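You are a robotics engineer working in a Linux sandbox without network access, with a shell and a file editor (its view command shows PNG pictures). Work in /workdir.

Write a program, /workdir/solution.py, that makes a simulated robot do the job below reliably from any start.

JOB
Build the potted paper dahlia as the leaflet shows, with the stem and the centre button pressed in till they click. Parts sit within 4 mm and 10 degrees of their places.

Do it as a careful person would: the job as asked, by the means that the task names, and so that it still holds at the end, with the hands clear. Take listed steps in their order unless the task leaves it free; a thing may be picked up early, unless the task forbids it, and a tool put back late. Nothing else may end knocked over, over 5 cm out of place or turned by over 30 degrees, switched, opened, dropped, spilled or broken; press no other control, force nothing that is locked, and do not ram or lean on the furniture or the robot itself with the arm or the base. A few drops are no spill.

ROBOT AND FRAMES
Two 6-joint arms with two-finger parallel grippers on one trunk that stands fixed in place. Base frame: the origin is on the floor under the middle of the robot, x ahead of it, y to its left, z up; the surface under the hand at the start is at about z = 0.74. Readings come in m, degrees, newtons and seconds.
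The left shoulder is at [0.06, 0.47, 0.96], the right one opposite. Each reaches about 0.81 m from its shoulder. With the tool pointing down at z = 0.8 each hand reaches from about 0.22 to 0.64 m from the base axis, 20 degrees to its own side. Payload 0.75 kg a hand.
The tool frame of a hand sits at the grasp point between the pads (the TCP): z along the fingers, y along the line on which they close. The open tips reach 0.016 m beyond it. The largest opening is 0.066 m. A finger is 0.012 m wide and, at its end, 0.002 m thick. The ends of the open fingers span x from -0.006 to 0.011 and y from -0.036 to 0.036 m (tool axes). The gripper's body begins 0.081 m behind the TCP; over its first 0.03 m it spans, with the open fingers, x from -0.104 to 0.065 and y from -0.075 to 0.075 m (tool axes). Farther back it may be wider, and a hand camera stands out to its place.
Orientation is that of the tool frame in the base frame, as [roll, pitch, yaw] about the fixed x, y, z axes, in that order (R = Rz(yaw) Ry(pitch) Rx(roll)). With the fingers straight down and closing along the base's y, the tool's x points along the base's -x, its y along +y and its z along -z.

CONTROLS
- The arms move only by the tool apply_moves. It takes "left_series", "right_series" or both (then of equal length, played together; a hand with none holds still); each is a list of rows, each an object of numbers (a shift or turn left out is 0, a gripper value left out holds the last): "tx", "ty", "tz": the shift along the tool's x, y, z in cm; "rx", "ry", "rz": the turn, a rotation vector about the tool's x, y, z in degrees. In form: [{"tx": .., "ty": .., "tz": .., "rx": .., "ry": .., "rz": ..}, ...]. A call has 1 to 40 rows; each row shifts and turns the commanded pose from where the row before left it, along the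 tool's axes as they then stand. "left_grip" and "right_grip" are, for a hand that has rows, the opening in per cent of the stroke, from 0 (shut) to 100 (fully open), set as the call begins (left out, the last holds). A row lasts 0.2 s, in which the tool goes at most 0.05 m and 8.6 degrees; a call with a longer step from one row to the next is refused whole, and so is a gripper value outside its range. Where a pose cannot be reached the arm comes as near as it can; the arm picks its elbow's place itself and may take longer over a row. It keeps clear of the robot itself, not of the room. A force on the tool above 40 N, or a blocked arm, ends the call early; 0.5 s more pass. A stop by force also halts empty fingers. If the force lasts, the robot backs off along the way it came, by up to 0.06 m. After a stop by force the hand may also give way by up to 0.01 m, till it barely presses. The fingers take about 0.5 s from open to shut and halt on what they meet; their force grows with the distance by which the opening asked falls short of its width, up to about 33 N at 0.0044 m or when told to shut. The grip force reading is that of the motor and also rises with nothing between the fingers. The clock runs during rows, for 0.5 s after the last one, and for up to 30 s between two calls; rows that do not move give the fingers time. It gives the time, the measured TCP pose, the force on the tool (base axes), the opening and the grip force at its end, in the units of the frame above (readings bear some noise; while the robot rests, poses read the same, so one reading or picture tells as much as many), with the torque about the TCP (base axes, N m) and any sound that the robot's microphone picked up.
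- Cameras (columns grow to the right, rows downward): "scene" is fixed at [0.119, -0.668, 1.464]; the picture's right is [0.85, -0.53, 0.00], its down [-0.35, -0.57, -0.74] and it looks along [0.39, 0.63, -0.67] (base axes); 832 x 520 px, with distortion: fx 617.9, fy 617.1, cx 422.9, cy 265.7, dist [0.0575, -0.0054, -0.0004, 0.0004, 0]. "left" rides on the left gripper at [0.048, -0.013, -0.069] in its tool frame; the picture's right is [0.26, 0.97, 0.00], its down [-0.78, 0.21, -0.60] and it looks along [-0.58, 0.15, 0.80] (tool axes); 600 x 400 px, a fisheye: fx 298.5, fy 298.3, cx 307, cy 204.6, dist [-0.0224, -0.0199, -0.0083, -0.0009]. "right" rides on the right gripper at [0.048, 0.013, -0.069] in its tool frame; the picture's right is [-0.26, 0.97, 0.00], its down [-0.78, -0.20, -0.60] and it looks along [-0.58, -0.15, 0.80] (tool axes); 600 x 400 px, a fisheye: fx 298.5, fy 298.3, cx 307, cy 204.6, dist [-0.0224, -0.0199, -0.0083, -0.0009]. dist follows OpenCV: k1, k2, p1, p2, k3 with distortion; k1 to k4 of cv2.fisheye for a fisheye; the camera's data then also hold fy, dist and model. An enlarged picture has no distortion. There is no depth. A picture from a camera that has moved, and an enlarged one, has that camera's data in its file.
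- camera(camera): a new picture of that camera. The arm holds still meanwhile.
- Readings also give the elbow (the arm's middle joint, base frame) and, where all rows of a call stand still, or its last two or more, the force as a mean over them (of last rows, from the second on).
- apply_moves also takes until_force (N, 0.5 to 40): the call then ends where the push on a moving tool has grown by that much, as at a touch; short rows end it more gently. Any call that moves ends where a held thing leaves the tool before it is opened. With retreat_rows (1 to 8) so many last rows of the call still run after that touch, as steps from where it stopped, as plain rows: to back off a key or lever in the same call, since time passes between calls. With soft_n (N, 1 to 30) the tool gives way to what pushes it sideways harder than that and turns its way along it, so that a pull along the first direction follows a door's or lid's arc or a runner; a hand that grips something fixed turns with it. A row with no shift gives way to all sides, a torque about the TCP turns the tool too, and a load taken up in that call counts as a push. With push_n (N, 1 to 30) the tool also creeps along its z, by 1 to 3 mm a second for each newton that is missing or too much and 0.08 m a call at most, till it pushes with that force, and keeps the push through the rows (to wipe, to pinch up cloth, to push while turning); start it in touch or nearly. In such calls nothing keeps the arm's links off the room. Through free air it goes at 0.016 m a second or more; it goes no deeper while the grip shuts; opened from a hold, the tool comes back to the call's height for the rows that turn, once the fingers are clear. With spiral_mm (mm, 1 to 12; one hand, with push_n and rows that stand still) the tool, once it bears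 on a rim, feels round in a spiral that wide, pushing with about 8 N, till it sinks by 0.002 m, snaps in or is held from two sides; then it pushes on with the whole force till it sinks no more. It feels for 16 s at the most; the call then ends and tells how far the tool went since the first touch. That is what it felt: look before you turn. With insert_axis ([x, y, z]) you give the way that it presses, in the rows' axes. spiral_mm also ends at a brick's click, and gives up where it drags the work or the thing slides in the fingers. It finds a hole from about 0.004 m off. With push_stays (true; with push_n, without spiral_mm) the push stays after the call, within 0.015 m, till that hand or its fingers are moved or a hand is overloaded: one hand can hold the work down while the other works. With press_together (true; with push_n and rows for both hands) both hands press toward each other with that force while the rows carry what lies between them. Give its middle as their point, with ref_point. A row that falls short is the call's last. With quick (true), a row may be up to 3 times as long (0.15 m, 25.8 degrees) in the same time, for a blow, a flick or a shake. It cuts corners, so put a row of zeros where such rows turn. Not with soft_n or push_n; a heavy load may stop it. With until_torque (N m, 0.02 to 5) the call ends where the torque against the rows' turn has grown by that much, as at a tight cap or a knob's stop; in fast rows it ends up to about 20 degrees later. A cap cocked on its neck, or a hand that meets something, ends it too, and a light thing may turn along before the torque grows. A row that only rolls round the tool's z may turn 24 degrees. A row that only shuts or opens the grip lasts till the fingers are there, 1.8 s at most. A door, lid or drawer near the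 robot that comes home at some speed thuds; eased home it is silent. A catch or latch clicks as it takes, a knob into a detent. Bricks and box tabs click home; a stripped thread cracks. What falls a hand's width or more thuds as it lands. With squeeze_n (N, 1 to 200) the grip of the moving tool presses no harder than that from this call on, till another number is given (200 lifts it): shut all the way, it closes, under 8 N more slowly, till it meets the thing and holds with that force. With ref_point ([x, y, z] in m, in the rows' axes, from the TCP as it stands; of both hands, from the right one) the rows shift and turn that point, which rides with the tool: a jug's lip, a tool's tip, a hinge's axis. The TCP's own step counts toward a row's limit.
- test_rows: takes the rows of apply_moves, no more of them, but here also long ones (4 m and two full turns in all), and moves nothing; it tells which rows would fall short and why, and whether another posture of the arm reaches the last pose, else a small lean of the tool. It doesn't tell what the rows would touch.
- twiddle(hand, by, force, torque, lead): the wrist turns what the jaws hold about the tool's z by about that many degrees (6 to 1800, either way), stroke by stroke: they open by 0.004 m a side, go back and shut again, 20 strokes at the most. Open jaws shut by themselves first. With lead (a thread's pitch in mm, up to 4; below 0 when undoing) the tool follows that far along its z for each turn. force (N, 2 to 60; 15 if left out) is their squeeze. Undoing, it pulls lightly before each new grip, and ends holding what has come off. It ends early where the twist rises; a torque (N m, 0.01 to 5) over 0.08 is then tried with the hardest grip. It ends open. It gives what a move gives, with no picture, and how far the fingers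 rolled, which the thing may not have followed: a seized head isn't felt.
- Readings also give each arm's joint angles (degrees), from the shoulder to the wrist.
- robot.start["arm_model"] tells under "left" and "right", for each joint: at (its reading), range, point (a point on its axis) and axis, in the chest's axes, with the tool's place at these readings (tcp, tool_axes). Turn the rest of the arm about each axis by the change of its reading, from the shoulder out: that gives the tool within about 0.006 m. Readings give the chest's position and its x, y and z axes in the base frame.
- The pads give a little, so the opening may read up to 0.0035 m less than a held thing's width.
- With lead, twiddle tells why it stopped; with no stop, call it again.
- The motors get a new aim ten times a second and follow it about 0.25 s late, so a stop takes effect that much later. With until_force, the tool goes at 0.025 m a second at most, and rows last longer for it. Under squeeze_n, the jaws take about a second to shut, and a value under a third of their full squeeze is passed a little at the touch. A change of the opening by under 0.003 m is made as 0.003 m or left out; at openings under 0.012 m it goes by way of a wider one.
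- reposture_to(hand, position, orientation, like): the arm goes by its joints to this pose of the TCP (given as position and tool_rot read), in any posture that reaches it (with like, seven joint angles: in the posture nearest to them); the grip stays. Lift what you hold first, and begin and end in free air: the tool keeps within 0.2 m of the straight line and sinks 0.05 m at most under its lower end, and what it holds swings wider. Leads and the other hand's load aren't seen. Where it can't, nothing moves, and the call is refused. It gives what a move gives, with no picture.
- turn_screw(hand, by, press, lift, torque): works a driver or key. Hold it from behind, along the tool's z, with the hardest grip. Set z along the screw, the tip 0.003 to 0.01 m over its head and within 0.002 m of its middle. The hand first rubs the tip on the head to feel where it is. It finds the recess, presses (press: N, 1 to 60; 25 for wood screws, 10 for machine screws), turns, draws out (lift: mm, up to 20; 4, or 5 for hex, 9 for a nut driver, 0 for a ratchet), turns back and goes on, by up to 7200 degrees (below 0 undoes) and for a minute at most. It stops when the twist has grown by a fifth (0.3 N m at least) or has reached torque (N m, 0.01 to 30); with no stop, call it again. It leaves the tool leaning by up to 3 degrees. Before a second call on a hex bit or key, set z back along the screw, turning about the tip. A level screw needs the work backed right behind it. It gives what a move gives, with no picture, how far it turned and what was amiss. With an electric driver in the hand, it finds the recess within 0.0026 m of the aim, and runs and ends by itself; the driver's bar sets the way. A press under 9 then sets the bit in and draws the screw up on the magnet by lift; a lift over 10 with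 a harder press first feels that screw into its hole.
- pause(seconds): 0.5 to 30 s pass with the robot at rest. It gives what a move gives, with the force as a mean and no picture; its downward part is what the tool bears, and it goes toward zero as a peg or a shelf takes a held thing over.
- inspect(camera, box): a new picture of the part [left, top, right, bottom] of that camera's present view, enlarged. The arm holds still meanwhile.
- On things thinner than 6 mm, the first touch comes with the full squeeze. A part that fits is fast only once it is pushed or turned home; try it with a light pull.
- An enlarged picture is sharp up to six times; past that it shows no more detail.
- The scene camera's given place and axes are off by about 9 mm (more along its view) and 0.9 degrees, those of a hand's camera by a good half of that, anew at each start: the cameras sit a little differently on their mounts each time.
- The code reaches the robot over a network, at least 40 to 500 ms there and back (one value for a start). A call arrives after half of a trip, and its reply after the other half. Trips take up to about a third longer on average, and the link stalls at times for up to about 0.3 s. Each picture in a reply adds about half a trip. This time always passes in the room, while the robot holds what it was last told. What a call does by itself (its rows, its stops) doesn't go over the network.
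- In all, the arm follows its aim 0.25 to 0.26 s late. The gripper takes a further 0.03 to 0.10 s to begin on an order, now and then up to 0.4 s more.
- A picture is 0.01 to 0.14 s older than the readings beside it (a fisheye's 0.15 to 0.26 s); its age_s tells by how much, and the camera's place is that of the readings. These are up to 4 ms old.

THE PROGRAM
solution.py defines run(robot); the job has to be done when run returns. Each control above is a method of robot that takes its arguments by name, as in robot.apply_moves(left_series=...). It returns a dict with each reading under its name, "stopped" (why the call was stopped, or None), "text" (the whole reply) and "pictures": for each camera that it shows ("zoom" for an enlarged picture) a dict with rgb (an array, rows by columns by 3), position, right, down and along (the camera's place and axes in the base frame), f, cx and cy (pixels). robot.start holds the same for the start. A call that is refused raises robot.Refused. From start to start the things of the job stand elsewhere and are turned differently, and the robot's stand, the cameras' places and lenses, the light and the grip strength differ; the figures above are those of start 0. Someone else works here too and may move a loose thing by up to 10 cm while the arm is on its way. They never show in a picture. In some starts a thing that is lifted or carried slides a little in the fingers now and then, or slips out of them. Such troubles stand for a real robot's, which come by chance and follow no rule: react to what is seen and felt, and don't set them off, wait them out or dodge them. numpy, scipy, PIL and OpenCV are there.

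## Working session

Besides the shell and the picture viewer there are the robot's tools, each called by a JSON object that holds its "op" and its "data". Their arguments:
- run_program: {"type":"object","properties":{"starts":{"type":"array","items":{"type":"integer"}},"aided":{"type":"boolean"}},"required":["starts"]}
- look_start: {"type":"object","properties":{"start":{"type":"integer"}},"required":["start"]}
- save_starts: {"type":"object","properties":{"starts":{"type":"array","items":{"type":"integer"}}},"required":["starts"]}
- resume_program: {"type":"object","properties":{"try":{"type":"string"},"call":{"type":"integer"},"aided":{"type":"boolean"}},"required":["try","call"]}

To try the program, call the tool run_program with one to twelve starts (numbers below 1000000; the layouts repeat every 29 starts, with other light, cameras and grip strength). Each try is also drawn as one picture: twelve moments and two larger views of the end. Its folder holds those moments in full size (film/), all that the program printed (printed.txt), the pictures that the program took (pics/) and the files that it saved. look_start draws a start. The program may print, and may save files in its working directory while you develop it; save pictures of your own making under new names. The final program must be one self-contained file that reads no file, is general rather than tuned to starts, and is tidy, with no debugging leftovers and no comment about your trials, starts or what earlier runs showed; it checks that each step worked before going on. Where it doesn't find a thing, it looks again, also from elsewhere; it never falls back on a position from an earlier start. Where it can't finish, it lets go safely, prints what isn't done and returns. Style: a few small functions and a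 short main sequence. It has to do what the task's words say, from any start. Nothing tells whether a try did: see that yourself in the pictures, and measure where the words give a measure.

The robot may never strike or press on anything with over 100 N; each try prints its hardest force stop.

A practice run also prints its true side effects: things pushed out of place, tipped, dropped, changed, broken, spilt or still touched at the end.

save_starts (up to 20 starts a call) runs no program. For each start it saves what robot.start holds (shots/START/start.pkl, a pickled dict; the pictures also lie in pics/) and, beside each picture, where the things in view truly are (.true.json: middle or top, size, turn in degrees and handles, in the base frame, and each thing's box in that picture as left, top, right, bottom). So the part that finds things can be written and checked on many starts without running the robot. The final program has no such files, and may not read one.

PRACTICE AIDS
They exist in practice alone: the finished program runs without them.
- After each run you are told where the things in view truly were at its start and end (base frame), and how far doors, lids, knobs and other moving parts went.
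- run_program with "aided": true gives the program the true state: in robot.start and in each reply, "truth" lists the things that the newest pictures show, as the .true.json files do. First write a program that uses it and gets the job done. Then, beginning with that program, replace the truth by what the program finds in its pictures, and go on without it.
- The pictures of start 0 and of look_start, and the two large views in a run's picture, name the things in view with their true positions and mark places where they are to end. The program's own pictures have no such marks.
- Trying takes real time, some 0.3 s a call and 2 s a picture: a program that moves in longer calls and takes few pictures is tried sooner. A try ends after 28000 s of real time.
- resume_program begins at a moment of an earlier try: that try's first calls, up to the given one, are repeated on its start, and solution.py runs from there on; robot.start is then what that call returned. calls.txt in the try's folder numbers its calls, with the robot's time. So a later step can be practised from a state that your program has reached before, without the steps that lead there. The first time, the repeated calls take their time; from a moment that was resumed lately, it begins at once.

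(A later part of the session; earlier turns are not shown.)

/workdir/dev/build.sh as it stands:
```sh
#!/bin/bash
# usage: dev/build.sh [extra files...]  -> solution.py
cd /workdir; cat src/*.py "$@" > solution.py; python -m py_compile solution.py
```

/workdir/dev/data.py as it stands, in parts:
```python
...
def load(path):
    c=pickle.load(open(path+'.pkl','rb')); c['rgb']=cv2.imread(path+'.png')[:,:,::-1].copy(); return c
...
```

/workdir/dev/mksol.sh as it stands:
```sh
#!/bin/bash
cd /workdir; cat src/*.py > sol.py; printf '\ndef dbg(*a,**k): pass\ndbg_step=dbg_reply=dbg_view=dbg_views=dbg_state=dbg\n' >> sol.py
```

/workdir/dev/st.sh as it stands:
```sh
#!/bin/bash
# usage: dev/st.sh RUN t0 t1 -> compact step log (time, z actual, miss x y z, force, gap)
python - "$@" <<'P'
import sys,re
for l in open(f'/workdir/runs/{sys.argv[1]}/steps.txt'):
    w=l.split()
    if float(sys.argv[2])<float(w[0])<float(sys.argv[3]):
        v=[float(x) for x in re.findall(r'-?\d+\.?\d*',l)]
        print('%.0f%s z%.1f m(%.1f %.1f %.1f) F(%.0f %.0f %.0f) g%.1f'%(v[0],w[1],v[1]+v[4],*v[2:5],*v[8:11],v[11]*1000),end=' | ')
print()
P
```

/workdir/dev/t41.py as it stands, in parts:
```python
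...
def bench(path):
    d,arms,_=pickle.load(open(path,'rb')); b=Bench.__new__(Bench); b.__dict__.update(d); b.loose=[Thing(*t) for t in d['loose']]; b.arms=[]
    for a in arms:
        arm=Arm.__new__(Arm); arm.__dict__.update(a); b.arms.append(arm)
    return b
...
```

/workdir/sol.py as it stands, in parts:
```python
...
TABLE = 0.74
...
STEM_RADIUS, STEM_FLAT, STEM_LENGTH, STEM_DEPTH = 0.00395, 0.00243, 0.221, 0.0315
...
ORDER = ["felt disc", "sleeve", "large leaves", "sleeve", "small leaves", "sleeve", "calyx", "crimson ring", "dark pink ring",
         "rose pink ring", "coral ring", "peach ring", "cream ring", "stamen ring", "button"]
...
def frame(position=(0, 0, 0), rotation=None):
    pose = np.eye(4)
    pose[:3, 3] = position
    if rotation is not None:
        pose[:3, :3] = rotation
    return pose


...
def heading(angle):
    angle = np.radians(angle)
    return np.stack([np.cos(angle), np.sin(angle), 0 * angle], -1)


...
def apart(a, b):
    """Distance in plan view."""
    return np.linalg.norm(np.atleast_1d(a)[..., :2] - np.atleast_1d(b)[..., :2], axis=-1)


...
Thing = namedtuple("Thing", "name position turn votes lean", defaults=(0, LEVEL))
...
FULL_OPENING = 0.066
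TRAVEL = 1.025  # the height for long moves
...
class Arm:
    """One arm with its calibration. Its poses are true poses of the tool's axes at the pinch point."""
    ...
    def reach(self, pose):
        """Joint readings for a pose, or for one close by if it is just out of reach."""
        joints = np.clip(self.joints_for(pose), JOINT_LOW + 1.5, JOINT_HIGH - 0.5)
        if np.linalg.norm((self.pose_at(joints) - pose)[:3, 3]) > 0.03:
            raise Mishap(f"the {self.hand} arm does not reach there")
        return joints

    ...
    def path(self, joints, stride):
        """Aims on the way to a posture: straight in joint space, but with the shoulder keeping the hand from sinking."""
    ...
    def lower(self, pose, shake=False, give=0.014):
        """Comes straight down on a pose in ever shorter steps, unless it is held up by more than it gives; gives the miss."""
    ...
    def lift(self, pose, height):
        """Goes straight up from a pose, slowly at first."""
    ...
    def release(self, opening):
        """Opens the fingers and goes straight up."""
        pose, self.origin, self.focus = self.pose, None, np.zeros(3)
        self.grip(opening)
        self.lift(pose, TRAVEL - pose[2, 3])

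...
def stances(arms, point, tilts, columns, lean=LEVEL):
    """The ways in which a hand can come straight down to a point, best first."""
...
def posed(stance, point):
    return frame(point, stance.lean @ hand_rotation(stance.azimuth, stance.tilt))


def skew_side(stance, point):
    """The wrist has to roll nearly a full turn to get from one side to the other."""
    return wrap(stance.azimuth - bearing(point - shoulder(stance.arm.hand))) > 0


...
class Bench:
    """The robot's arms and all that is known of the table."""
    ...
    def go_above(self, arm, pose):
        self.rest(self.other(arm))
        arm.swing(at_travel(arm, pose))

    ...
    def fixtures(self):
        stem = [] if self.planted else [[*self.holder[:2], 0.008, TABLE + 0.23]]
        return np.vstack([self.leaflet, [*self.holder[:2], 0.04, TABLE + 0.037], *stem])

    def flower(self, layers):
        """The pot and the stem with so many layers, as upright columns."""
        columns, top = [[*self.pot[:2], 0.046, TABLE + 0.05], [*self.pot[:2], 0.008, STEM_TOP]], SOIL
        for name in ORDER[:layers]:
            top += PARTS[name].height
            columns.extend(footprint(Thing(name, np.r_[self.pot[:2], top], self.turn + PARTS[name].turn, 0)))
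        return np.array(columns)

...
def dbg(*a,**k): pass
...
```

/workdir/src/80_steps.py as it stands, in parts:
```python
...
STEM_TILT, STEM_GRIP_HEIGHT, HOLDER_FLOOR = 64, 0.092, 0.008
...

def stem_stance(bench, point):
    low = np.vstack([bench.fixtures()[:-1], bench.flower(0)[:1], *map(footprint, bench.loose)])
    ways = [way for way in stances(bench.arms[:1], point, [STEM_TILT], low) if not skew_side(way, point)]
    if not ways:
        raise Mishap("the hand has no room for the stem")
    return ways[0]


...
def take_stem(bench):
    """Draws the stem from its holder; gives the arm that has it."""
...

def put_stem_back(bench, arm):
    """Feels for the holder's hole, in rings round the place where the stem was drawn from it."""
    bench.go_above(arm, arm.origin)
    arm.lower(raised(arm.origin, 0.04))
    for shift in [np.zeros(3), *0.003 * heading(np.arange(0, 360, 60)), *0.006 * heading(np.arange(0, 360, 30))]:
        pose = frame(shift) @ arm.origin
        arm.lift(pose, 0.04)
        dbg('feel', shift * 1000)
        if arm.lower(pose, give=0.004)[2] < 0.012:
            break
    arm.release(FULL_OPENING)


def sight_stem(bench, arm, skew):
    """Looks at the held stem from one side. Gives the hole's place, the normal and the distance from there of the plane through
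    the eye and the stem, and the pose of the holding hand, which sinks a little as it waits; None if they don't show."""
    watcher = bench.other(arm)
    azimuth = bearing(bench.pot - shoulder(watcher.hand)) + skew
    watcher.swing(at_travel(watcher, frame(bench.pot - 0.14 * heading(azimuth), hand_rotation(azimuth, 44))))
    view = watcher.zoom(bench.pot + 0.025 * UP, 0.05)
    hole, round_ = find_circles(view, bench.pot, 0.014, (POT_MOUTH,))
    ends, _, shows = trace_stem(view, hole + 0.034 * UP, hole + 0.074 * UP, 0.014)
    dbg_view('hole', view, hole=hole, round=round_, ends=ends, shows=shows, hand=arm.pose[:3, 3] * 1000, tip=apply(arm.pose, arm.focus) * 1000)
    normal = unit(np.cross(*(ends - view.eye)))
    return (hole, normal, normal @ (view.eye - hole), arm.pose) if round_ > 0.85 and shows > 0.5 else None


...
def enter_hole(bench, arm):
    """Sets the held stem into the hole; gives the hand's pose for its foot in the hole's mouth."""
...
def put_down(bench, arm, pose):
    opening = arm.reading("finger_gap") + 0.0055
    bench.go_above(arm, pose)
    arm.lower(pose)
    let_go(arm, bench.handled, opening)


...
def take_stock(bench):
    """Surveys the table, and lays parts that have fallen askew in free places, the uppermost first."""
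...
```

```bash
cd /workdir; for s in 175 170 3 7 11 14; do echo "== $s"; grep -E "OFFSET|feel|BACK|PLANTED|MISHAP|REPLY" runs/054_start$s/out.txt | head -24 | cut -c1-110 | tr '\n' ';'; echo; done; t=$(grep -m1 feel runs/054_start3/out.txt | cut -d' ' -f1); dev/st.sh 054_start3 $((t-30)) $((t+40)); t=$(grep -m1 feel runs/054_start170/out.txt | cut -d' ' -f1); dev/st.sh 054_start170 $((t-10)) $((t+70))
```

```text
== 175
159 OFFSET [-0.  0.  0.];182 feel [0. 0. 0.];185 feel [3. 0. 0.];188 feel [1.5 2.6 0. ];191 feel [-1.5  2.6  0. ];194 feel [-3.  0.  0.];197 feel [-1.5 -2.6  0. ];199 feel [ 1.5 -2.6  0. ];202 feel [6. 0. 0.];204 feel [5.2 3.  0. ];206 feel [3.  5.2 0. ];209 feel [0. 6. 0.];212 feel [-3.   5.2  0. ];216 feel [-5.2  3.   0. ];219 feel [-6.  0.  0.];222 feel [-5.2 -3.   0. ];244 BACK [([0.56, 0.0, 0.858], 2)];280 OFFSET [-3.63 -1.68  0.  ];303 feel [0. 0. 0.];307 feel [3. 0. 0.];309 feel [1.5 2.6 0. ];311 feel [-1.5  2.6  0. ];314 feel [-3.  0.  0.];317 feel [-1.5 -2.6  0. ];
== 170
148 OFFSET [0. 0. 0.];171 feel [0. 0. 0.];174 feel [3. 0. 0.];176 feel [1.5 2.6 0. ];178 feel [-1.5  2.6  0. ];181 feel [-3.  0.  0.];184 feel [-1.5 -2.6  0. ];186 feel [ 1.5 -2.6  0. ];188 feel [6. 0. 0.];191 feel [5.2 3.  0. ];193 feel [3.  5.2 0. ];196 feel [0. 6. 0.];199 feel [-3.   5.2  0. ];202 feel [-5.2  3.   0. ];205 feel [-6.  0.  0.];208 feel [-5.2 -3.   0. ];211 feel [-3.  -5.2  0. ];214 feel [-0. -6.  0.];217 feel [ 3.  -5.2  0. ];220 feel [ 5.2 -3.   0. ];235 BACK [([0.631, 0.041, 0.744], 90)];240 MISHAP the stem's top is not in its place;365 MISHAP the stem's top is not in its place;490 MISHAP the stem's top is not in its place;
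== 3
155 OFFSET [-0.  0.  0.];177 feel [0. 0. 0.];180 feel [3. 0. 0.];183 feel [1.5 2.6 0. ];186 feel [-1.5  2.6  0. ];189 feel [-3.  0.  0.];192 feel [-1.5 -2.6  0. ];196 feel [ 1.5 -2.6  0. ];198 feel [6. 0. 0.];202 feel [5.2 3.  0. ];204 feel [3.  5.2 0. ];207 feel [0. 6. 0.];210 feel [-3.   5.2  0. ];213 feel [-5.2  3.   0. ];215 feel [-6.  0.  0.];218 feel [-5.2 -3.   0. ];222 feel [-3.  -5.2  0. ];225 feel [-0. -6.  0.];228 feel [ 3.  -5.2  0. ];231 feel [ 5.2 -3.   0. ];246 BACK [([0.48, 0.048, 0.744], 90)];251 MISHAP the stem's top is not in its place;341 MISHAP the stem or the pot is not to be seen;444 MISHAP the stem or the pot is not to be seen;
== 7
187 OFFSET [ 0. -0.  0.];218 feel [0. 0. 0.];222 feel [3. 0. 0.];225 feel [1.5 2.6 0. ];228 feel [-1.5  2.6  0. ];232 feel [-3.  0.  0.];236 feel [-1.5 -2.6  0. ];240 feel [ 1.5 -2.6  0. ];242 feel [6. 0. 0.];245 feel [5.2 3.  0. ];249 feel [3.  5.2 0. ];252 feel [0. 6. 0.];255 feel [-3.   5.2  0. ];259 feel [-5.2  3.   0. ];263 feel [-6.  0.  0.];266 feel [-5.2 -3.   0. ];270 feel [-3.  -5.2  0. ];272 feel [-0. -6.  0.];275 feel [ 3.  -5.2  0. ];279 feel [ 5.2 -3.   0. ];298 BACK [([0.694, 0.122, 0.744], 90)];321 MISHAP the stem is not in its place;442 MISHAP the stem or the pot is not to be seen;565 MISHAP the stem or the pot is not to be seen;
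== 11
161 OFFSET [0. 0. 0.];185 feel [0. 0. 0.];188 feel [3. 0. 0.];192 feel [1.5 2.6 0. ];195 feel [-1.5  2.6  0. ];198 feel [-3.  0.  0.];200 feel [-1.5 -2.6  0. ];203 feel [ 1.5 -2.6  0. ];206 feel [6. 0. 0.];209 feel [5.2 3.  0. ];212 feel [3.  5.2 0. ];216 feel [0. 6. 0.];219 feel [-3.   5.2  0. ];222 feel [-5.2  3.   0. ];225 feel [-6.  0.  0.];229 feel [-5.2 -3.   0. ];232 feel [-3.  -5.2  0. ];235 feel [-0. -6.  0.];239 feel [ 3.  -5.2  0. ];242 feel [ 5.2 -3.   0. ];258 BACK [([0.599, 0.005, 0.762], 100)];277 MISHAP the stem is not in its place;434 MISHAP the stem is not in its place;592 MISHAP the stem is not in its place;
== 14
142 OFFSET [-0. -0.  0.];161 feel [0. 0. 0.];164 feel [3. 0. 0.];166 feel [1.5 2.6 0. ];168 feel [-1.5  2.6  0. ];170 feel [-3.  0.  0.];172 feel [-1.5 -2.6  0. ];174 feel [ 1.5 -2.6  0. ];176 feel [6. 0. 0.];177 feel [5.2 3.  0. ];179 feel [3.  5.2 0. ];181 feel [0. 6. 0.];183 feel [-3.   5.2  0. ];185 feel [-5.2  3.   0. ];187 feel [-6.  0.  0.];189 feel [-5.2 -3.   0. ];191 feel [-3.  -5.2  0. ];193 feel [-0. -6.  0.];195 feel [ 3.  -5.2  0. ];197 feel [ 5.2 -3.   0. ];210 BACK [([0.523, 0.074, 0.765], 100)];216 MISHAP the stem's top is not in its place;297 MISHAP the stem or the pot is not to be seen;394 MISHAP the stem or the pot is not to be seen;
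147l z839.3 m(-1.6 -0.9 -3.6) F(4 -1 -3) g6.4 | 148l z850.2 m(-1.1 -0.6 -2.7) F(4 -1 -4) g6.4 | 149l z871.2 m(-0.8 -0.2 -1.7) F(3 -2 -3) g6.4 | 151l z908.1 m(-2.9 2.2 -4.8) F(0 0 -2) g6.4 | 152l z930.0 m(-1.0 1.7 -2.9) F(1 -0 -3) g6.4 | 158l z938.1 m(0.0 0.1 -1.2) F(1 -0 -3) g6.4 | 159l z943.6 m(-0.0 0.2 -1.7) F(0 -0 -3) g6.4 | 160l z954.6 m(0.2 1.3 -0.7) F(1 -1 -3) g6.4 | 161l z975.8 m(1.9 1.4 0.5) F(2 -0 -2) g6.4 | 162l z1025.8 m(1.9 0.4 0.8) F(1 -1 -3) g6.4 | 167l z977.1 m(-1.9 -2.4 0.9) F(0 0 1) g6.6 | 168l z941.8 m(-0.6 -0.8 -0.3) F(1 0 1) g6.6 | 169l z919.2 m(1.2 0.3 -0.1) F(0 -1 2) g6.6 | 170l z903.6 m(1.3 0.2 -0.4) F(0 0 2) g6.6 | 171l z893.8 m(1.0 0.5 0.1) F(1 -0 2) g6.6 | 172l z886.4 m(1.6 1.1 -0.4) F(0 -0 0) g6.6 | 173l z881.5 m(1.6 1.0 -0.7) F(1 1 2) g6.6 | 174l z880.0 m(0.9 1.2 0.8) F(0 -0 1) g6.6 | 174l z877.8 m(0.0 0.1 0.7) F(1 1 1) g6.6 | 175l z876.4 m(-0.0 0.3 1.0) F(0 0 1) g6.6 | 176l z873.2 m(-0.1 0.5 0.3) F(1 0 2) g6.6 | 177l z872.0 m(-0.7 0.7 -0.9) F(2 -1 -3) g6.4 | 178l z859.9 m(1.2 0.5 0.8) F(-4 2 2) g6.6 | 179l z859.6 m(4.2 -2.4 9.2) F(-4 2 8) g6.4 | 180l z867.9 m(-2.0 -1.1 -5.0) F(4 -1 -4) g6.4 | 181l z859.7 m(0.3 -0.8 3.4) F(-3 1 3) g6.4 | 182l z859.7 m(2.9 -2.6 11.1) F(-3 1 7) g6.4 | 183l z869.0 m(-0.8 -0.5 -3.9) F(4 -2 -4) g6.4 | 184l z859.6 m(0.8 0.3 2.5) F(-4 2 2) g6.4 | 185l z859.7 m(4.1 -1.3 10.6) F(-2 1 8) g6.4 | 186l z870.0 m(0.9 1.6 -2.9) F(4 -1 -3) g6.4 | 187l z859.9 m(1.9 0.7 2.1) F(-3 1 1) g6.4 | 188l z859.4 m(3.9 -0.8 9.8) F(-3 0 7) g6.4 | 189l z870.1 m(-0.3 1.2 -2.8) F(4 -2 -4) g6.4 | 190l z859.1 m(1.6 1.1 1.3) F(-3 1 2) g6.4 | 191l z858.9 m(3.1 -0.2 9.3) F(-3 0 7) g6.4 | 192l z867.9 m(-0.2 2.0 -5.0) F(4 -1 -4) g6.4 | 194l z858.8 m(0.9 0.1 2.4) F(-4 0 2) g6.4 | 194l z858.6 m(3.5 -2.1 9.9) F(-3 2 6) g6.4 | 196l z867.6 m(-2.3 -1.5 -5.3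) F(2 -0 -3) g6.4 | 197l z858.7 m(0.0 -1.0 2.6) F(-5 2 2) g6.4 | 198l z857.8 m(2.8 -2.8 9.3) F(-2 1 7) g6.4 | 198l z867.8 m(-1.8 -0.5 -5.1) F(3 -1 -4) g6.4 | 200l z858.7 m(0.8 -0.9 2.4) F(-4 1 2) g6.4 | 200l z857.8 m(2.9 -2.4 9.2) F(-4 1 6) g6.4 | 202l z869.5 m(0.1 -1.2 -3.4) F(4 -2 -3) g6.4 | 203l z862.4 m(1.8 -1.1 5.0) F(-1 1 2) g6.4 | 204l z868.9 m(-1.4 -1.2 -4.0) F(5 -3 -3) g6.4 | 205l z858.5 m(1.0 -0.5 1.5) F(-3 0 2) g6.4 | 206l z857.4 m(2.7 -2.2 8.3) F(-2 1 6) g6.4 | 207l z869.3 m(0.1 -1.0 -3.6) F(5 -1 -3) g6.4 | 208l z861.1 m(1.4 -0.8 3.8) F(-2 0 3) g6.4 | 209l z857.4 m(2.1 -1.3 8.2) F(-2 1 5) g6.4 | 210l z869.4 m(-0.1 2.2 -3.5) F(5 -1 -4) g6.4 | 211l z859.1 m(1.6 2.1 1.8) F(-3 1 2) g6.4 | 212l z856.9 m(3.5 -0.5 7.6) F(-3 0 6) g6.4 | 213l z870.1 m(2.4 1.4 -2.8) F(3 -2 -4) g6.4 | 214l z863.4 m(3.6 0.6 5.7) F(-0 -1 1) g6.4 | 215l z870.2 m(0.3 0.9 -2.7) F(5 -2 -3) g6.4 | 216l z860.3 m(1.3 0.6 2.4) F(-3 1 1) g6.4 | 
161l z943.8 m(-0.2 -2.0 1.1) F(2 1 2) g5.0 | 162l z921.3 m(0.5 -1.9 1.6) F(2 0 1) g5.0 | 163l z905.0 m(-0.1 -1.3 0.8) F(-0 -0 2) g5.0 | 164l z893.5 m(1.3 0.0 -0.4) F(0 -1 2) g5.0 | 165l z886.8 m(0.4 0.6 -0.2) F(0 -0 0) g5.0 | 165l z882.1 m(0.0 0.9 -0.2) F(1 0 1) g5.0 | 166l z878.3 m(-0.2 1.3 -0.9) F(0 -1 1) g5.0 | 167l z874.0 m(-0.5 1.4 -3.1) F(-2 -0 3) g5.0 | 168l z873.5 m(-0.4 1.4 -1.9) F(-1 1 -0) g5.0 | 169l z873.5 m(-0.2 1.3 -0.2) F(-0 1 1) g5.0 | 170l z870.3 m(-0.3 1.2 -2.6) F(-2 1 2) g5.0 | 171l z870.2 m(0.5 2.1 -2.7) F(4 -2 -2) g5.0 | 172l z859.0 m(1.1 0.8 1.1) F(-4 2 3) g5.0 | 172l z858.8 m(3.6 -0.5 9.2) F(-5 3 7) g5.0 | 174l z865.7 m(-2.0 0.3 -7.2) F(4 -2 -3) g5.0 | 175l z859.0 m(1.1 -0.3 4.1) F(-4 3 4) g5.0 | 176l z867.5 m(-0.1 0.1 -5.4) F(5 -2 -3) g5.0 | 177l z859.5 m(1.4 0.3 3.4) F(-3 1 1) g5.0 | 178l z859.0 m(2.8 -0.4 10.6) F(-3 2 7) g5.0 | 178l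 z867.9 m(0.1 1.4 -5.0) F(4 -3 -3) g5.0 | 180l z859.5 m(1.9 1.6 3.2) F(-4 2 2) g5.0 | 180l z859.1 m(3.6 1.1 10.4) F(-4 2 6) g5.0 | 181l z865.8 m(0.1 3.3 -7.1) F(6 -2 -3) g5.0 | 182l z858.8 m(0.4 0.5 3.8) F(-4 3 2) g5.0 | 183l z858.7 m(3.0 -0.7 11.0) F(-5 3 8) g5.0 | 184l z864.9 m(-0.9 2.4 -8.0) F(3 -0 -4) g5.0 | 186l z858.8 m(2.5 -0.1 4.4) F(-4 2 3) g5.0 | 186l z865.4 m(-1.2 0.2 -7.5) F(5 -2 -3) g4.7 | 188l z858.8 m(-0.6 -0.9 4.1) F(-5 2 3) g4.7 | 188l z864.4 m(-4.7 -0.1 -8.5) F(3 -0 -3) g4.7 | 190l z858.9 m(0.4 -1.5 4.8) F(-5 3 3) g4.7 | 191l z866.2 m(-1.2 -0.3 -6.7) F(5 -2 -3) g4.7 | 192l z858.6 m(0.8 -0.9 3.4) F(-5 2 4) g4.7 | 192l z858.8 m(3.5 -1.1 11.0) F(-5 2 8) g4.7 | 193l z867.9 m(-1.8 0.2 -5.0) F(4 -2 -3) g4.7 | 194l z858.3 m(0.4 0.8 2.0) F(-5 1 2) g4.7 | 195l z858.6 m(2.8 -0.3 10.0) F(-6 3 8) g4.7 | 196l z867.5 m(-1.3 1.4 -5.4) F(5 -3 -3) g4.7 | 197l z858.2 m(0.9 1.3 2.1) F(-4 3 2) g4.7 | 198l z858.2 m(3.4 -0.3 9.8) F(-5 4 6) g4.7 | 199l z867.0 m(0.2 2.8 -5.9) F(5 -1 -4) g4.7 | 200l z857.9 m(1.7 1.4 2.1) F(-5 2 2) g4.7 | 201l z857.8 m(3.9 0.3 9.6) F(-5 3 8) g4.7 | 202l z867.0 m(0.3 2.4 -5.9) F(4 -1 -3) g4.7 | 203l z858.1 m(1.6 0.6 2.3) F(-4 2 1) g4.7 | 204l z857.7 m(3.1 -1.1 9.5) F(-5 4 7) g4.7 | 205l z864.9 m(0.3 0.3 -8.0) F(5 -1 -3) g4.7 | 206l z858.0 m(2.5 0.3 3.6) F(-3 1 2) g4.7 | 207l z857.3 m(3.6 -0.7 10.0) F(-4 2 7) g4.7 | 208l z865.8 m(-1.2 2.3 -7.1) F(5 -1 -3) g4.7 | 209l z858.3 m(1.2 1.2 3.3) F(-4 1 2) g4.7 | 210l z856.8 m(3.0 0.1 9.1) F(-4 2 6) g4.7 | 211l z863.6 m(-1.3 2.7 -9.3) F(3 -1 -4) g4.7 | 212l z856.6 m(1.5 0.5 3.1) F(-4 2 1) g4.7 | 213l z856.3 m(2.8 -0.6 9.6) F(-4 3 5) g4.7 | 214l z864.4 m(-2.4 0.9 -8.5) F(3 -1 -3) g4.7 | 215l z856.5 m(1.7 0.5 2.5) F(-4 2 3) g4.7 | 216l z855.6 m(3.7 -0.7 8.6) F(-6 3 6) g4.7 | 217l z864.7 m(-2.9 -0.1 -8.2) F(5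 -2 -3) g4.7 | 218l z855.2 m(0.2 -0.3 1.0) F(-5 1 2) g4.7 | 219l z855.3 m(2.2 -1.6 8.1) F(-6 2 5) g4.7 | 220l z866.8 m(-0.4 -0.5 -6.1) F(5 -2 -3) g4.7 | 221l z858.2 m(0.8 0.1 2.6) F(-4 2 2) g4.7 | 222l z854.8 m(1.8 -0.3 6.7) F(-4 1 6) g4.7 | 224l z853.6 m(-0.3 1.0 -5.2) F(5 -2 -3) g66.0 | 225l z862.7 m(0.2 0.9 -2.1) F(5 -2 -2) g66.0 | 226l z869.5 m(-0.1 1.2 -5.3) F(2 -1 -3) g66.0 | 227l z891.0 m(-0.3 1.5 -3.8) F(2 0 -2) g66.0 | 228l z930.4 m(-1.2 1.7 -4.4) F(0 -0 -2) g66.0 | 230l z1022.2 m(1.9 0.2 -2.8) F(1 0 -2) g66.0 | 
```

```bash
cd /workdir && cat src/60_plan.py; sed -n 1,200p src/10_geometry.py | grep -n "def hand_rotation" -A8; cat dev/resume.py; grep -n "def dbg_state" -A8 dev/dbg.py
```

```text
# ---------------------------------------------------------------- room for the hand

def hand_balls(opening):
    """The hand as balls (x, y, z, radius) in tool axes: fingers, body, wrist and the two cameras."""
    fingers = [(0, side * (opening / 2 + out), z, radius) for out, z, radius in ((0.011, -0.02, 0.014), (0.019, -0.055, 0.022)) for side in (-1, 1)]
    body = [(0, y * 0.025, -0.1, 0.029) for y in (-2, -1, 0, 1, 2)] + [(0, 0, -0.15, 0.042), (0, 0, -0.2, 0.042)]
    return np.array(fingers + body + [(-0.05, 0, -0.115, 0.024), (-0.09, -0.01, -0.117, 0.025), (-0.09, 0.01, -0.117, 0.025), (0.05, 0, -0.08, 0.027)])


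HAND_BALLS, OPEN_HAND_BALLS = hand_balls(0.026), hand_balls(FULL_OPENING)
DECK_FRONT, DECK_TOP = 0.186, 0.84  # the robot's own deck, which it keeps clear of
SKEWS = [sign * skew for skew in range(5, 93, 3) for sign in (1, -1)]
TIGHT = 10.0  # the strain of a stance in which the hand may brush something
Stance = namedtuple("Stance", "strain arm azimuth tilt lean")  # the angles are taken in the axes of a leaning part


def clearance(arm, joints, columns):
    """How far hand and forearm stay from upright columns (x, y, radius, top) when they come down to a posture."""
    read, elbow = forward(arm.hand, joints)
    balls, points = apply(read, OPEN_HAND_BALLS[:, :3]), apply(arm.pose_at(joints), HAND_BALLS[:, :3] - PINCH)
    deck = np.min(np.hypot(np.maximum(balls[:, 0] - DECK_FRONT, 0), np.maximum(balls[:, 2] - DECK_TOP, 0)) - HAND_BALLS[:, 3])
    if deck < 0 or np.any(points[4:, 2] - HAND_BALLS[4:, 3] < TABLE + 0.003):
        return -1.0
    points = np.vstack([points, np.linspace(points[10], elbow, 7)[1:]])
    beside = np.maximum(apart(points[:, None], columns[:, :3]) - columns[:, 2], 0)
    above = np.maximum(points[:, 2:] - columns[:, 3], 0)
    return min(deck + 0.012, np.min(np.hypot(beside, above) - np.r_[HAND_BALLS[:, 3], [0.042] * 6][:, None]))


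def at_travel(arm, pose):
    return arm.above(pose, TRAVEL - pose[2, 3])


def strain(arm, pose, columns, slack=SLACK):
    """How awkward it is to come straight down to a pose; infinite if the arm can't or has no room."""
    low, high = arm.solve(pose, slack), arm.solve(raised(pose, 0.05 if pose[2, 3] < SOIL + 0.1 else 1.01 - pose[2, 3]), slack)
    room = -1.0 if low is None or high is None else clearance(arm, low, columns)
    top = arm.solve(at_travel(arm, pose), 0.7 * slack + (0, 0, 35 * (TRAVEL - pose[2, 3]), 0, 0, 0)) if room > -0.003 else None
    if top is None or abs(low - top).max() > 100:
        return np.inf
    tight = TIGHT + (0.007 - room) * 600 if room < 0.007 else max(0, 0.025 - room) * 60
    return tight + max(0, 45 - min(low[2], high[2])) / 25 + max(0, 35 - min(low[4], high[4])) / 20


def stances(arms, point, tilts, columns, lean=LEVEL):
    """The ways in which a hand can come straight down to a point, best first."""
    found = []
    for arm, tilt, skew in product(arms, tilts, SKEWS):
        stance = Stance(abs(abs(skew) - 28) / 80 + abs(abs(tilt) - 30) / 15, arm, bearing(point - shoulder(arm.hand)) + skew, tilt, lean)
        roll = abs(posed(stance, point)[2, 1])
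        awkward = 3 * roll + strain(arm, posed(stance, point), columns) if roll < (0.1 if tilt < 0 else 0.6) else np.inf
        if awkward < np.inf:
            found.append(stance._replace(strain=stance.strain + awkward))
    return sorted(found, key=lambda stance: stance.strain)


def posed(stance, point):
    return frame(point, stance.lean @ hand_rotation(stance.azimuth, stance.tilt))


def skew_side(stance, point):
    """The wrist has to roll nearly a full turn to get from one side to the other."""
    return wrap(stance.azimuth - bearing(point - shoulder(stance.arm.hand))) > 0


def pinch_point(thing):
    if lying(thing):
        return np.r_[(middle_of(thing) + 0.002 * thing.lean[:, 2])[:2], TABLE + 0.004]
    return thing.position - (PARTS[thing.name].height - PARTS[thing.name].pinch) * thing.lean[:, 2]


def period(part):
    """Turns by this much look alike, since the leaves, which count as the zero, are alike after half a turn."""
    return 360 / np.lcm(part.tips, 2)


def seat_height(layer):
    return SOIL + sum(PARTS[name].height for name in ORDER[:layer])


def last_layer(name):
    return len(ORDER) - 1 - ORDER[::-1].index(name)


def overlap(columns, others, margin):
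    return np.any(apart(columns[:, None], others) < columns[:, 2:3] + others[:, 2] + margin)


def under_deck(thing):
    """How far a part reaches under the robot's deck."""
    return max(0.0, *(DECK_FRONT - 0.01 - x + radius for x, _, radius, _ in footprint(thing)))


def footprint(thing):
    """A part as upright columns."""
    part = PARTS[thing.name]
    spots = np.linspace(-0.5, 0.5, 7) * (part.length - part.width) if part.tips == 2 else [0.0]
    return np.array([[*(middle_of(thing) + spot * heading(thing.turn))[:2], part.width / 2 + 0.003, thing.position[2] + max(0, part.rim - part.height)]
                     for spot in spots])
68:def hand_rotation(azimuth, tilt):
69-    """Fingers lean from straight down toward the azimuth and close level; the camera is on top."""
70-    return about_z(azimuth) @ about_y(180 - tilt) @ about_z(180)
71-
72-
73-def shoulder(hand):
74-    return np.array([0.06, -0.47 * SIDE[hand], 0.96])
75-
76-


def restore(path):
    def init(self, robot):
        d, arms, _ = pickle.load(open(path, 'rb'))
        class R: start = FIRST
        self.__dict__.update(d); self.loose = [Thing(*t) for t in d['loose']]; self.views = [None]; self.arms = []
        for a in arms:
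            arm = Arm.__new__(Arm); arm.__dict__.update(a); arm.robot = robot; self.arms.append(arm)
        Arm.reply = robot.start; robot.start['pictures'] = FIRST['pictures']
        survey = self.survey
        def first(): self.survey = survey
        self.survey = first
    Bench.__init__ = init
20:def dbg_state(bench, label):
21-    d = {k: v for k, v in bench.__dict__.items() if k not in ('arms', 'views')}; d['loose'] = [tuple(t) for t in d['loose']]
22-    arms = [{k: v for k, v in a.__dict__.items() if k not in ('robot', 'shots')} for a in bench.arms]
23-    pickle.dump((d, arms, Arm.reply['time']), open('state_%s.pkl' % label, 'wb'))
24-
25-
26-TRUTH = [None]
27-NAME={'weighted clay pot':'pot','felt soil disc':'felt disc','stem sleeve':'sleeve','large leaf pair':'large leaves','small leaf pair':'small leaves','star calyx':'calyx','crimson petal ring':'crimson ring','dark pink petal ring':'dark pink ring','rose pink petal ring':'rose pink ring','coral petal ring':'coral ring','peach petal ring':'peach ring','cream petal ring':'cream ring','stamen ring':'stamen ring','flower stem':'stem'}
28-class Proxy:
```

```bash
cd /workdir && python - <<'E'
import re
p='src/80_steps.py'; s=open(p).read()
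a=s.index('def put_stem_back'); b=s.index('def sight_stem')
s=s[:a]+'''def bed_for_stem(bench, arm):
    """The hand's pose for laying the held stem flat on the table, where it has room."""
    obstacles, along = beside_stem(bench), np.linspace(0, STEM_LENGTH, 23)[:, None] - STEM_GRIP_HEIGHT
    beds = []
    for spot in np.array(list(product(np.arange(0.3, 0.56, 0.04), np.arange(-0.1, 0.41, 0.04), [TABLE + 0.004]))):
        for way in stances([arm], spot, [STEM_TILT - 90], obstacles):
            lane = spot + along * heading(way.azimuth)
            room = min(np.min(apart(lane[:, None], obstacles) - obstacles[:, 2]), *map(bench.inside, lane), 0.02)
            beds.append((way.strain - 500 * room, posed(way, spot)))
    dbg('beds', len(beds), min(bed[0] for bed in beds))
    return min(beds, key=lambda bed: bed[0])[1]


def put_stem_back(bench, arm):
    """Stands the held stem in its holder again, or lays it down if it does not go in at a light touch."""
    bench.go_above(arm, arm.origin)
    if arm.lower(arm.origin, give=0.004)[2] < 0.012:
        arm.release(FULL_OPENING)
    else:
        arm.lift(arm.origin, TRAVEL - arm.origin[2, 3])
        put_down(bench, arm, bed_for_stem(bench, arm))


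'''+s[b:]
old='''def stem_stance(bench, point):
    low = np.vstack([bench.fixtures()[:-1], bench.flower(0)[:1], *map(footprint, bench.loose)])
    ways = [way for way in stances(bench.arms[:1], point, [STEM_TILT], low) if not skew_side(way, point)]
'''
assert old in s
s=s.replace(old,'''def beside_stem(bench):
    """All that stands about before the stem is planted, but for the stem itself."""
    return np.vstack([bench.fixtures()[:-1], bench.flower(0)[:1], *map(footprint, bench.loose)])


def stem_stance(bench, point):
    ways = [way for way in stances(bench.arms[:1], point, [STEM_TILT], beside_stem(bench)) if not skew_side(way, point)]
''')
open(p,'w').write(s)
E
bash dev/mksol.sh; cat > dev/t62.py <<'E'
import sys,glob,pickle,time; sys.path[:0]=['/workdir']
import sol; from sol import *
sol.dbg=lambda *a: print(*a,end=' ')
for f in sys.argv[1:]:
    d,arms,_=pickle.load(open(f,'rb')); b=Bench.__new__(Bench); b.__dict__.update(d); b.loose=[Thing(*t) for t in d['loose']]; b.arms=[]
    for a in arms: x=Arm.__new__(Arm); x.__dict__.update(a); b.arms.append(x)
    t=time.time(); p=bed_for_stem(b,b.arms[0]); print(f[5:17],p[:3,3].round(3),b.arms[0].reach(p).round(),round(time.time()-t,1))
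E
ls runs/052_*/state_surveyed.pkl runs/054_*/state_surveyed.pkl 2>/dev/null | head -8 | xargs -P 4 -n 2 timeout 100 python dev/t62.py
```

```text
beds 1625 -9.158333333333333 052_start166 [0.46  0.26  0.744] [ 38.  46.  83. -23.  65. 131.] 11.7
beds 1302 -9.308333333333334 052_start167 [0.46  0.22  0.744] [ 42.  52.  71. -21.  74. 138.] 10.9
beds 1653 -9.633333333333333 052_start163 [0.38  0.34  0.744] [  20.   39.   99.    2.   68. -169.] 12.4
beds 1409 -8.97614209791747 052_start165 [0.42  0.18  0.744] [ 49.  50.  75. -24.  74. 139.] 10.8
beds 1683 -9.659869368871053 052_start159 [0.38  0.26  0.744] [  26.   43.   90.   14.   72. -160.] 11.7
beds 1599 -8.591279259042196 052_start160 [0.5   0.22  0.744] [  19.   53.   69.   28.   69. -119.] 11.7
beds 1468 -9.083333333333334 052_start161 [0.38  0.26  0.744] [ 47.  35. 106. -31.  53. 138.] 12.1
beds 1697 -9.720833333333333 052_start162 [0.34  0.22  0.744] [  36.   42.   91.   11.   70. -159.] 11.4
```

```bash
cd /workdir && cat > dev/e32.py <<'E'

MISHAPS = 1
def build(bench):
    take_stock(bench)
    arm = take_stem(bench)
    if bench.pot[1] > 0.05:
        pose = enter_hole(bench, arm); dbg('SIGHTED')
    else:
        arm.origin = frame((0.006, 0.006, 0)) @ arm.origin; dbg('BLIND')
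    bench.built, bench.clicked = list(ORDER), True
E
bash dev/build.sh dev/dbg.py dev/e32.py; python -c "import solution"
```

```text
(no output)
```

{"op": "run_program", "data": {"starts": [3,7,14,25], "aided": true}}

```text
start 3: the program ran to its end; ended at 287 s after 204 calls; force stops 0; side effects: none; picture: runs/055_start3/film.png
truly, at the start (base frame, m): weighted clay pot middle [0.434, 0.071, 0.765], turned 98.0 degrees; felt soil disc middle [0.223, 0.124, 0.745], turned 165.0 degrees; stem sleeve middle [0.297, -0.006, 0.75], turned -53.0 degrees; large leaf pair middle [0.538, 0.319, 0.746], turned -99.0 degrees; stem sleeve middle [0.339, 0.169, 0.75], turned -58.0 degrees; small leaf pair middle [0.371, -0.138, 0.746], turned -109.0 degrees; stem sleeve middle [0.427, 0.297, 0.75], turned -26.0 degrees; star calyx middle [0.236, 0.228, 0.746], turned 165.0 degrees; crimson petal ring middle [0.262, 0.389, 0.745], turned -90.0 degrees; dark pink petal ring middle [0.495, -0.117, 0.746], turned -71.0 degrees; rose pink petal ring middle [0.239, -0.088, 0.748], turned -75.0 degrees; coral petal ring middle [0.421, 0.391, 0.749], turned 41.0 degrees; peach petal ring middle [0.422, 0.175, 0.749], turned -93.0 degrees; cream petal ring middle [0.307, 0.1, 0.749], turned -174.0 degrees; stamen ring middle [0.532, 0.048, 0.745], turned 73.0 degrees; flower stem middle [0.54, 0.15, 0.858], turned -15.0 degrees
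truly, at the end (base frame, m): weighted clay pot middle [0.434, 0.071, 0.765], turned 98.0 degrees; felt soil disc middle [0.223, 0.124, 0.745], turned 165.0 degrees; stem sleeve middle [0.297, -0.006, 0.75], turned -53.0 degrees; large leaf pair middle [0.538, 0.319, 0.746], turned -99.0 degrees; stem sleeve middle [0.339, 0.169, 0.75], turned -58.0 degrees; small leaf pair middle [0.371, -0.138, 0.746], turned -109.0 degrees; stem sleeve middle [0.427, 0.297, 0.75], turned -26.0 degrees; star calyx middle [0.236, 0.228, 0.746], turned 165.0 degrees; crimson petal ring middle [0.262, 0.389, 0.745], turned -90.0 degrees; dark pink petal ring middle [0.495, -0.117, 0.746], turned -71.0 degrees; rose pink petal ring middle [0.239, -0.088, 0.748], turned -75.0 degrees; coral petal ring middle [0.421, 0.391, 0.749], turned 41.0 degrees; peach petal ring middle [0.422, 0.175, 0.749], turned -93.0 degrees; cream petal ring middle [0.307, 0.1, 0.749], turned -174.0 degrees; stamen ring middle [0.532, 0.048, 0.745], turned 73.0 degrees; flower stem middle [0.321, 0.255, 0.744], turned 75.0 degrees
The dahlia is built.

start 7: the program ran to its end; ended at 322 s after 178 calls; force stops 0; side effects: none; picture: runs/055_start7/film.png
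truly, at the start (base frame, m): weighted clay pot middle [0.393, 0.154, 0.765], turned 0.0 degrees; felt soil disc middle [0.372, 0.054, 0.745], turned 22.0 degrees; stem sleeve middle [0.322, 0.123, 0.75], turned -172.0 degrees; large leaf pair middle [0.627, 0.358, 0.746], turned 97.0 degrees; stem sleeve middle [0.506, 0.246, 0.75], turned 100.0 degrees; small leaf pair middle [0.463, -0.04, 0.746], turned -89.0 degrees; stem sleeve middle [0.287, -0.146, 0.75], turned 12.0 degrees; star calyx middle [0.321, 0.31, 0.746], turned -112.0 degrees; crimson petal ring middle [0.344, 0.443, 0.745], turned -88.0 degrees; dark pink petal ring middle [0.578, -0.101, 0.746], turned 36.0 degrees; rose pink petal ring middle [0.366, -0.049, 0.748], turned -95.0 degrees; coral petal ring middle [0.476, 0.41, 0.749], turned -21.0 degrees; peach petal ring middle [0.63, 0.119, 0.749], turned 175.0 degrees; cream petal ring middle [0.409, 0.267, 0.749], turned -162.0 degrees; stamen ring middle [0.473, 0.191, 0.745], turned 135.0 degrees; flower stem middle [0.63, 0.22, 0.858], turned -12.0 degrees
truly, at the end (base frame, m): weighted clay pot middle [0.393, 0.154, 0.765], turned 0.0 degrees; felt soil disc middle [0.372, 0.054, 0.745], turned 22.0 degrees; stem sleeve middle [0.322, 0.123, 0.75], turned -172.0 degrees; large leaf pair middle [0.627, 0.358, 0.746], turned 97.0 degrees; stem sleeve middle [0.506, 0.246, 0.75], turned 100.0 degrees; small leaf pair middle [0.463, -0.04, 0.746], turned -89.0 degrees; stem sleeve middle [0.287, -0.146, 0.75], turned 12.0 degrees; star calyx middle [0.321, 0.31, 0.746], turned -112.0 degrees; crimson petal ring middle [0.344, 0.443, 0.745], turned -88.0 degrees; dark pink petal ring middle [0.578, -0.101, 0.746], turned 36.0 degrees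; rose pink petal ring middle [0.366, -0.049, 0.748], turned -95.0 degrees; coral petal ring middle [0.476, 0.41, 0.749], turned -21.0 degrees; peach petal ring middle [0.63, 0.119, 0.749], turned 175.0 degrees; cream petal ring middle [0.409, 0.267, 0.749], turned -162.0 degrees; stamen ring middle [0.473, 0.191, 0.745], turned 135.0 degrees; flower stem middle [0.504, 0.319, 0.744], turned 145.0 degrees
The dahlia is built.

start 14: the program ran to its end; ended at 191 s after 135 calls; force stops 0; side effects: none; picture: runs/055_start14/film.png
truly, at the start (base frame, m): weighted clay pot middle [0.46, -0.068, 0.765], turned -85.0 degrees; felt soil disc middle [0.329, -0.143, 0.745], turned -137.0 degrees; stem sleeve middle [0.297, -0.207, 0.75], turned 144.0 degrees; large leaf pair middle [0.583, 0.167, 0.746], turned -103.0 degrees; stem sleeve middle [0.572, 0.051, 0.75], turned -12.0 degrees; small leaf pair middle [0.413, -0.225, 0.746], turned -94.0 degrees; stem sleeve middle [0.464, -0.144, 0.75], turned -64.0 degrees; star calyx middle [0.35, 0.033, 0.746], turned -170.0 degrees; crimson petal ring middle [0.304, 0.156, 0.745], turned 15.0 degrees; dark pink petal ring middle [0.523, -0.331, 0.746], turned -160.0 degrees; rose pink petal ring middle [0.278, -0.336, 0.748], turned 95.0 degrees; coral petal ring middle [0.465, 0.167, 0.749], turned 53.0 degrees; peach petal ring middle [0.592, -0.191, 0.749], turned 42.0 degrees; cream petal ring middle [0.466, 0.054, 0.749], turned 49.0 degrees; stamen ring middle [0.49, -0.204, 0.745], turned 95.0 degrees; flower stem middle [0.584, -0.008, 0.858], turned 31.0 degrees
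truly, at the end (base frame, m): weighted clay pot middle [0.46, -0.068, 0.765], turned -85.0 degrees; felt soil disc middle [0.329, -0.143, 0.745], turned -137.0 degrees; stem sleeve middle [0.297, -0.207, 0.75], turned 144.0 degrees; large leaf pair middle [0.583, 0.167, 0.746], turned -103.0 degrees; stem sleeve middle [0.572, 0.051, 0.75], turned -12.0 degrees; small leaf pair middle [0.413, -0.225, 0.746], turned -94.0 degrees; stem sleeve middle [0.464, -0.144, 0.75], turned -64.0 degrees; star calyx middle [0.35, 0.033, 0.746], turned -170.0 degrees; crimson petal ring middle [0.304, 0.156, 0.745], turned 15.0 degrees; dark pink petal ring middle [0.523, -0.331, 0.746], turned -160.0 degrees; rose pink petal ring middle [0.278, -0.336, 0.748], turned 95.0 degrees; coral petal ring middle [0.465, 0.167, 0.749], turned 53.0 degrees; peach petal ring middle [0.592, -0.191, 0.749], turned 42.0 degrees; cream petal ring middle [0.466, 0.054, 0.749], turned 49.0 degrees; stamen ring middle [0.49, -0.204, 0.745], turned 95.0 degrees; flower stem middle [0.403, 0.257, 0.744], turned 89.0 degrees
The dahlia is built.

start 25: the program ran to its end; ended at 226 s after 135 calls; force stops 0; side effects: none; picture: runs/055_start25/film.png
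truly, at the start (base frame, m): weighted clay pot middle [0.422, 0.029, 0.765], turned 173.0 degrees; felt soil disc middle [0.314, -0.003, 0.745], turned 141.0 degrees; stem sleeve middle [0.267, -0.089, 0.75], turned 153.0 degrees; large leaf pair middle [0.605, 0.297, 0.746], turned -77.0 degrees; stem sleeve middle [0.48, 0.174, 0.75], turned -129.0 degrees; small leaf pair middle [0.425, -0.166, 0.746], turned -90.0 degrees; stem sleeve middle [0.38, -0.104, 0.75], turned 13.0 degrees; star calyx middle [0.331, 0.166, 0.746], turned 180.0 degrees; crimson petal ring middle [0.287, 0.287, 0.745], turned -83.0 degrees; dark pink petal ring middle [0.523, -0.228, 0.746], turned -15.0 degrees; rose pink petal ring middle [0.304, -0.194, 0.748], turned -37.0 degrees; coral petal ring middle [0.458, 0.268, 0.749], turned 67.0 degrees; peach petal ring middle [0.535, -0.091, 0.749], turned 5.0 degrees; cream petal ring middle [0.422, 0.151, 0.749], turned 175.0 degrees; stamen ring middle [0.523, 0.119, 0.745], turned 132.0 degrees; flower stem middle [0.595, 0.132, 0.858], turned -11.0 degrees
truly, at the end (base frame, m): weighted clay pot middle [0.422, 0.029, 0.765], turned 173.0 degrees; felt soil disc middle [0.314, -0.003, 0.745], turned 141.0 degrees; stem sleeve middle [0.267, -0.089, 0.75], turned 153.0 degrees; large leaf pair middle [0.605, 0.297, 0.746], turned -77.0 degrees; stem sleeve middle [0.48, 0.174, 0.75], turned -129.0 degrees; small leaf pair middle [0.425, -0.166, 0.746], turned -90.0 degrees; stem sleeve middle [0.38, -0.104, 0.75], turned 13.0 degrees; star calyx middle [0.331, 0.166, 0.746], turned 180.0 degrees; crimson petal ring middle [0.287, 0.287, 0.745], turned -83.0 degrees; dark pink petal ring middle [0.523, -0.228, 0.746], turned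 -15.0 degrees; rose pink petal ring middle [0.304, -0.194, 0.748], turned -37.0 degrees; coral petal ring middle [0.458, 0.268, 0.749], turned 67.0 degrees; peach petal ring middle [0.535, -0.091, 0.749], turned 5.0 degrees; cream petal ring middle [0.422, 0.151, 0.749], turned 175.0 degrees; stamen ring middle [0.523, 0.119, 0.745], turned 132.0 degrees; flower stem middle [0.377, 0.193, 0.744], turned 2.0 degrees
The dahlia is built.
```

```bash
cd /workdir && python dev/final.py && cp solution.py final_056.py && python -c "import solution" && grep -n "dbg\|open(\|truth\|TRUTH\|pickle" solution.py; diff final_053.py solution.py; sed -n 1,22p solution.py
```

```text
unused in rest {'self'}
never used: set()
undefined: set() unused imports: set()
1738 lines; longest 154
212c212
<     flat = flat[(flat[:, 0] > 0) & (flat[:, 0] < 0.4) & (flat[:, 1] > 0.17) & (flat[:, 1] < 0.65) & (flat[:, 2] > 4.1)]
---
>     flat = flat[(flat[:, 0] > -0.1) & (flat[:, 0] < 0.4) & (flat[:, 1] > 0.17) & (flat[:, 1] < 0.65) & (flat[:, 2] > 4.1)]
463a464
>     cast = np.minimum(np.median(tone[..., 0], axis=1, keepdims=True), 0)  # how green the background looks to this camera
467c468
<                     for image in (np.clip(-tone[..., 0] / 0.15, 0, 1), np.clip(np.gradient(tone[..., 2], axis=1), -0.25, 0.25)))
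---
>                     for image in (np.clip((cast - tone[..., 0]) / 0.15, 0, 1), np.clip(np.gradient(tone[..., 2], axis=1), -0.25, 0.25)))
1223a1225,1229
> def beside_stem(bench):
>     """All that stands about before the stem is planted, but for the stem itself."""
>     return np.vstack([bench.fixtures()[:-1], bench.flower(0)[:1], *map(footprint, bench.loose)])
> 
> 
1225,1226c1231
<     low = np.vstack([bench.fixtures()[:-1], bench.flower(0)[:1], *map(footprint, bench.loose)])
<     ways = [way for way in stances(bench.arms[:1], point, [STEM_TILT], low) if not skew_side(way, point)]
---
>     ways = [way for way in stances(bench.arms[:1], point, [STEM_TILT], beside_stem(bench)) if not skew_side(way, point)]
1259c1264
<     arm.origin = grasp
---
>     arm.origin, bench.handled = grasp, None
1263a1269,1290
> def bed_for_stem(bench, arm):
>     """The hand's pose for laying the held stem flat on the table, where it has room."""
>     obstacles, along = beside_stem(bench), np.linspace(0, STEM_LENGTH, 23)[:, None] - STEM_GRIP_HEIGHT
>     beds = []
>     for spot in np.array(list(product(np.arange(0.3, 0.56, 0.04), np.arange(-0.1, 0.41, 0.04), [TABLE + 0.004]))):
>         for way in stances([arm], spot, [STEM_TILT - 90], obstacles):
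>             lane = spot + along * heading(way.azimuth)
>             room = min(np.min(apart(lane[:, None], obstacles) - obstacles[:, 2]), *map(bench.inside, lane), 0.02)
>             beds.append((way.strain - 500 * room, posed(way, spot)))
>     return min(beds, key=lambda bed: bed[0])[1]
> 
> 
> def put_stem_back(bench, arm):
>     """Stands the held stem in its holder again, or lays it down if it does not go in at a light touch."""
>     bench.go_above(arm, arm.origin)
>     if arm.lower(arm.origin, give=0.004)[2] < 0.012:
>         arm.release(FULL_OPENING)
>     else:
>         arm.lift(arm.origin, TRAVEL - arm.origin[2, 3])
>         put_down(bench, arm, bed_for_stem(bench, arm))
> 
> 
1274c1301
<     return (hole, normal, normal @ (view.eye - hole), arm.pose) if round_ > 0.9 and shows > 0.5 else None
---
>     return (hole, normal, normal @ (view.eye - hole), arm.pose) if round_ > 0.85 and shows > 0.5 else None
1675c1702,1705
<             put_down(bench, arm, arm.origin)
---
>             if bench.handled:
>                 put_down(bench, arm, arm.origin)
>             else:
>                 put_stem_back(bench, arm)
"""Builds the potted paper dahlia.

Each hand works with its camera on top, so that it looks straight down past the fingertips.
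The arms first calibrate themselves on the parts that lie on the table. Then the stem is planted,
the rings are taken by their hubs and threaded on in the leaflet's order and turn, and the button
is pressed on. Lengths are in metres and angles in degrees.
"""
from collections import Counter, namedtuple
from contextlib import suppress
from itertools import product

import cv2
import numpy as np
from scipy.optimize import least_squares
from scipy.spatial.transform import Rotation

# ---------------------------------------------------------------- the kit

TABLE = 0.74
PLASTER, SOIL = TABLE + 0.047, TABLE + 0.049  # the top of the pot's filling, and where the first layer rests
STEM_RADIUS, STEM_FLAT, STEM_LENGTH, STEM_DEPTH = 0.00395, 0.00243, 0.221, 0.0315
STEM_TOP = PLASTER + STEM_LENGTH - STEM_DEPTH
```

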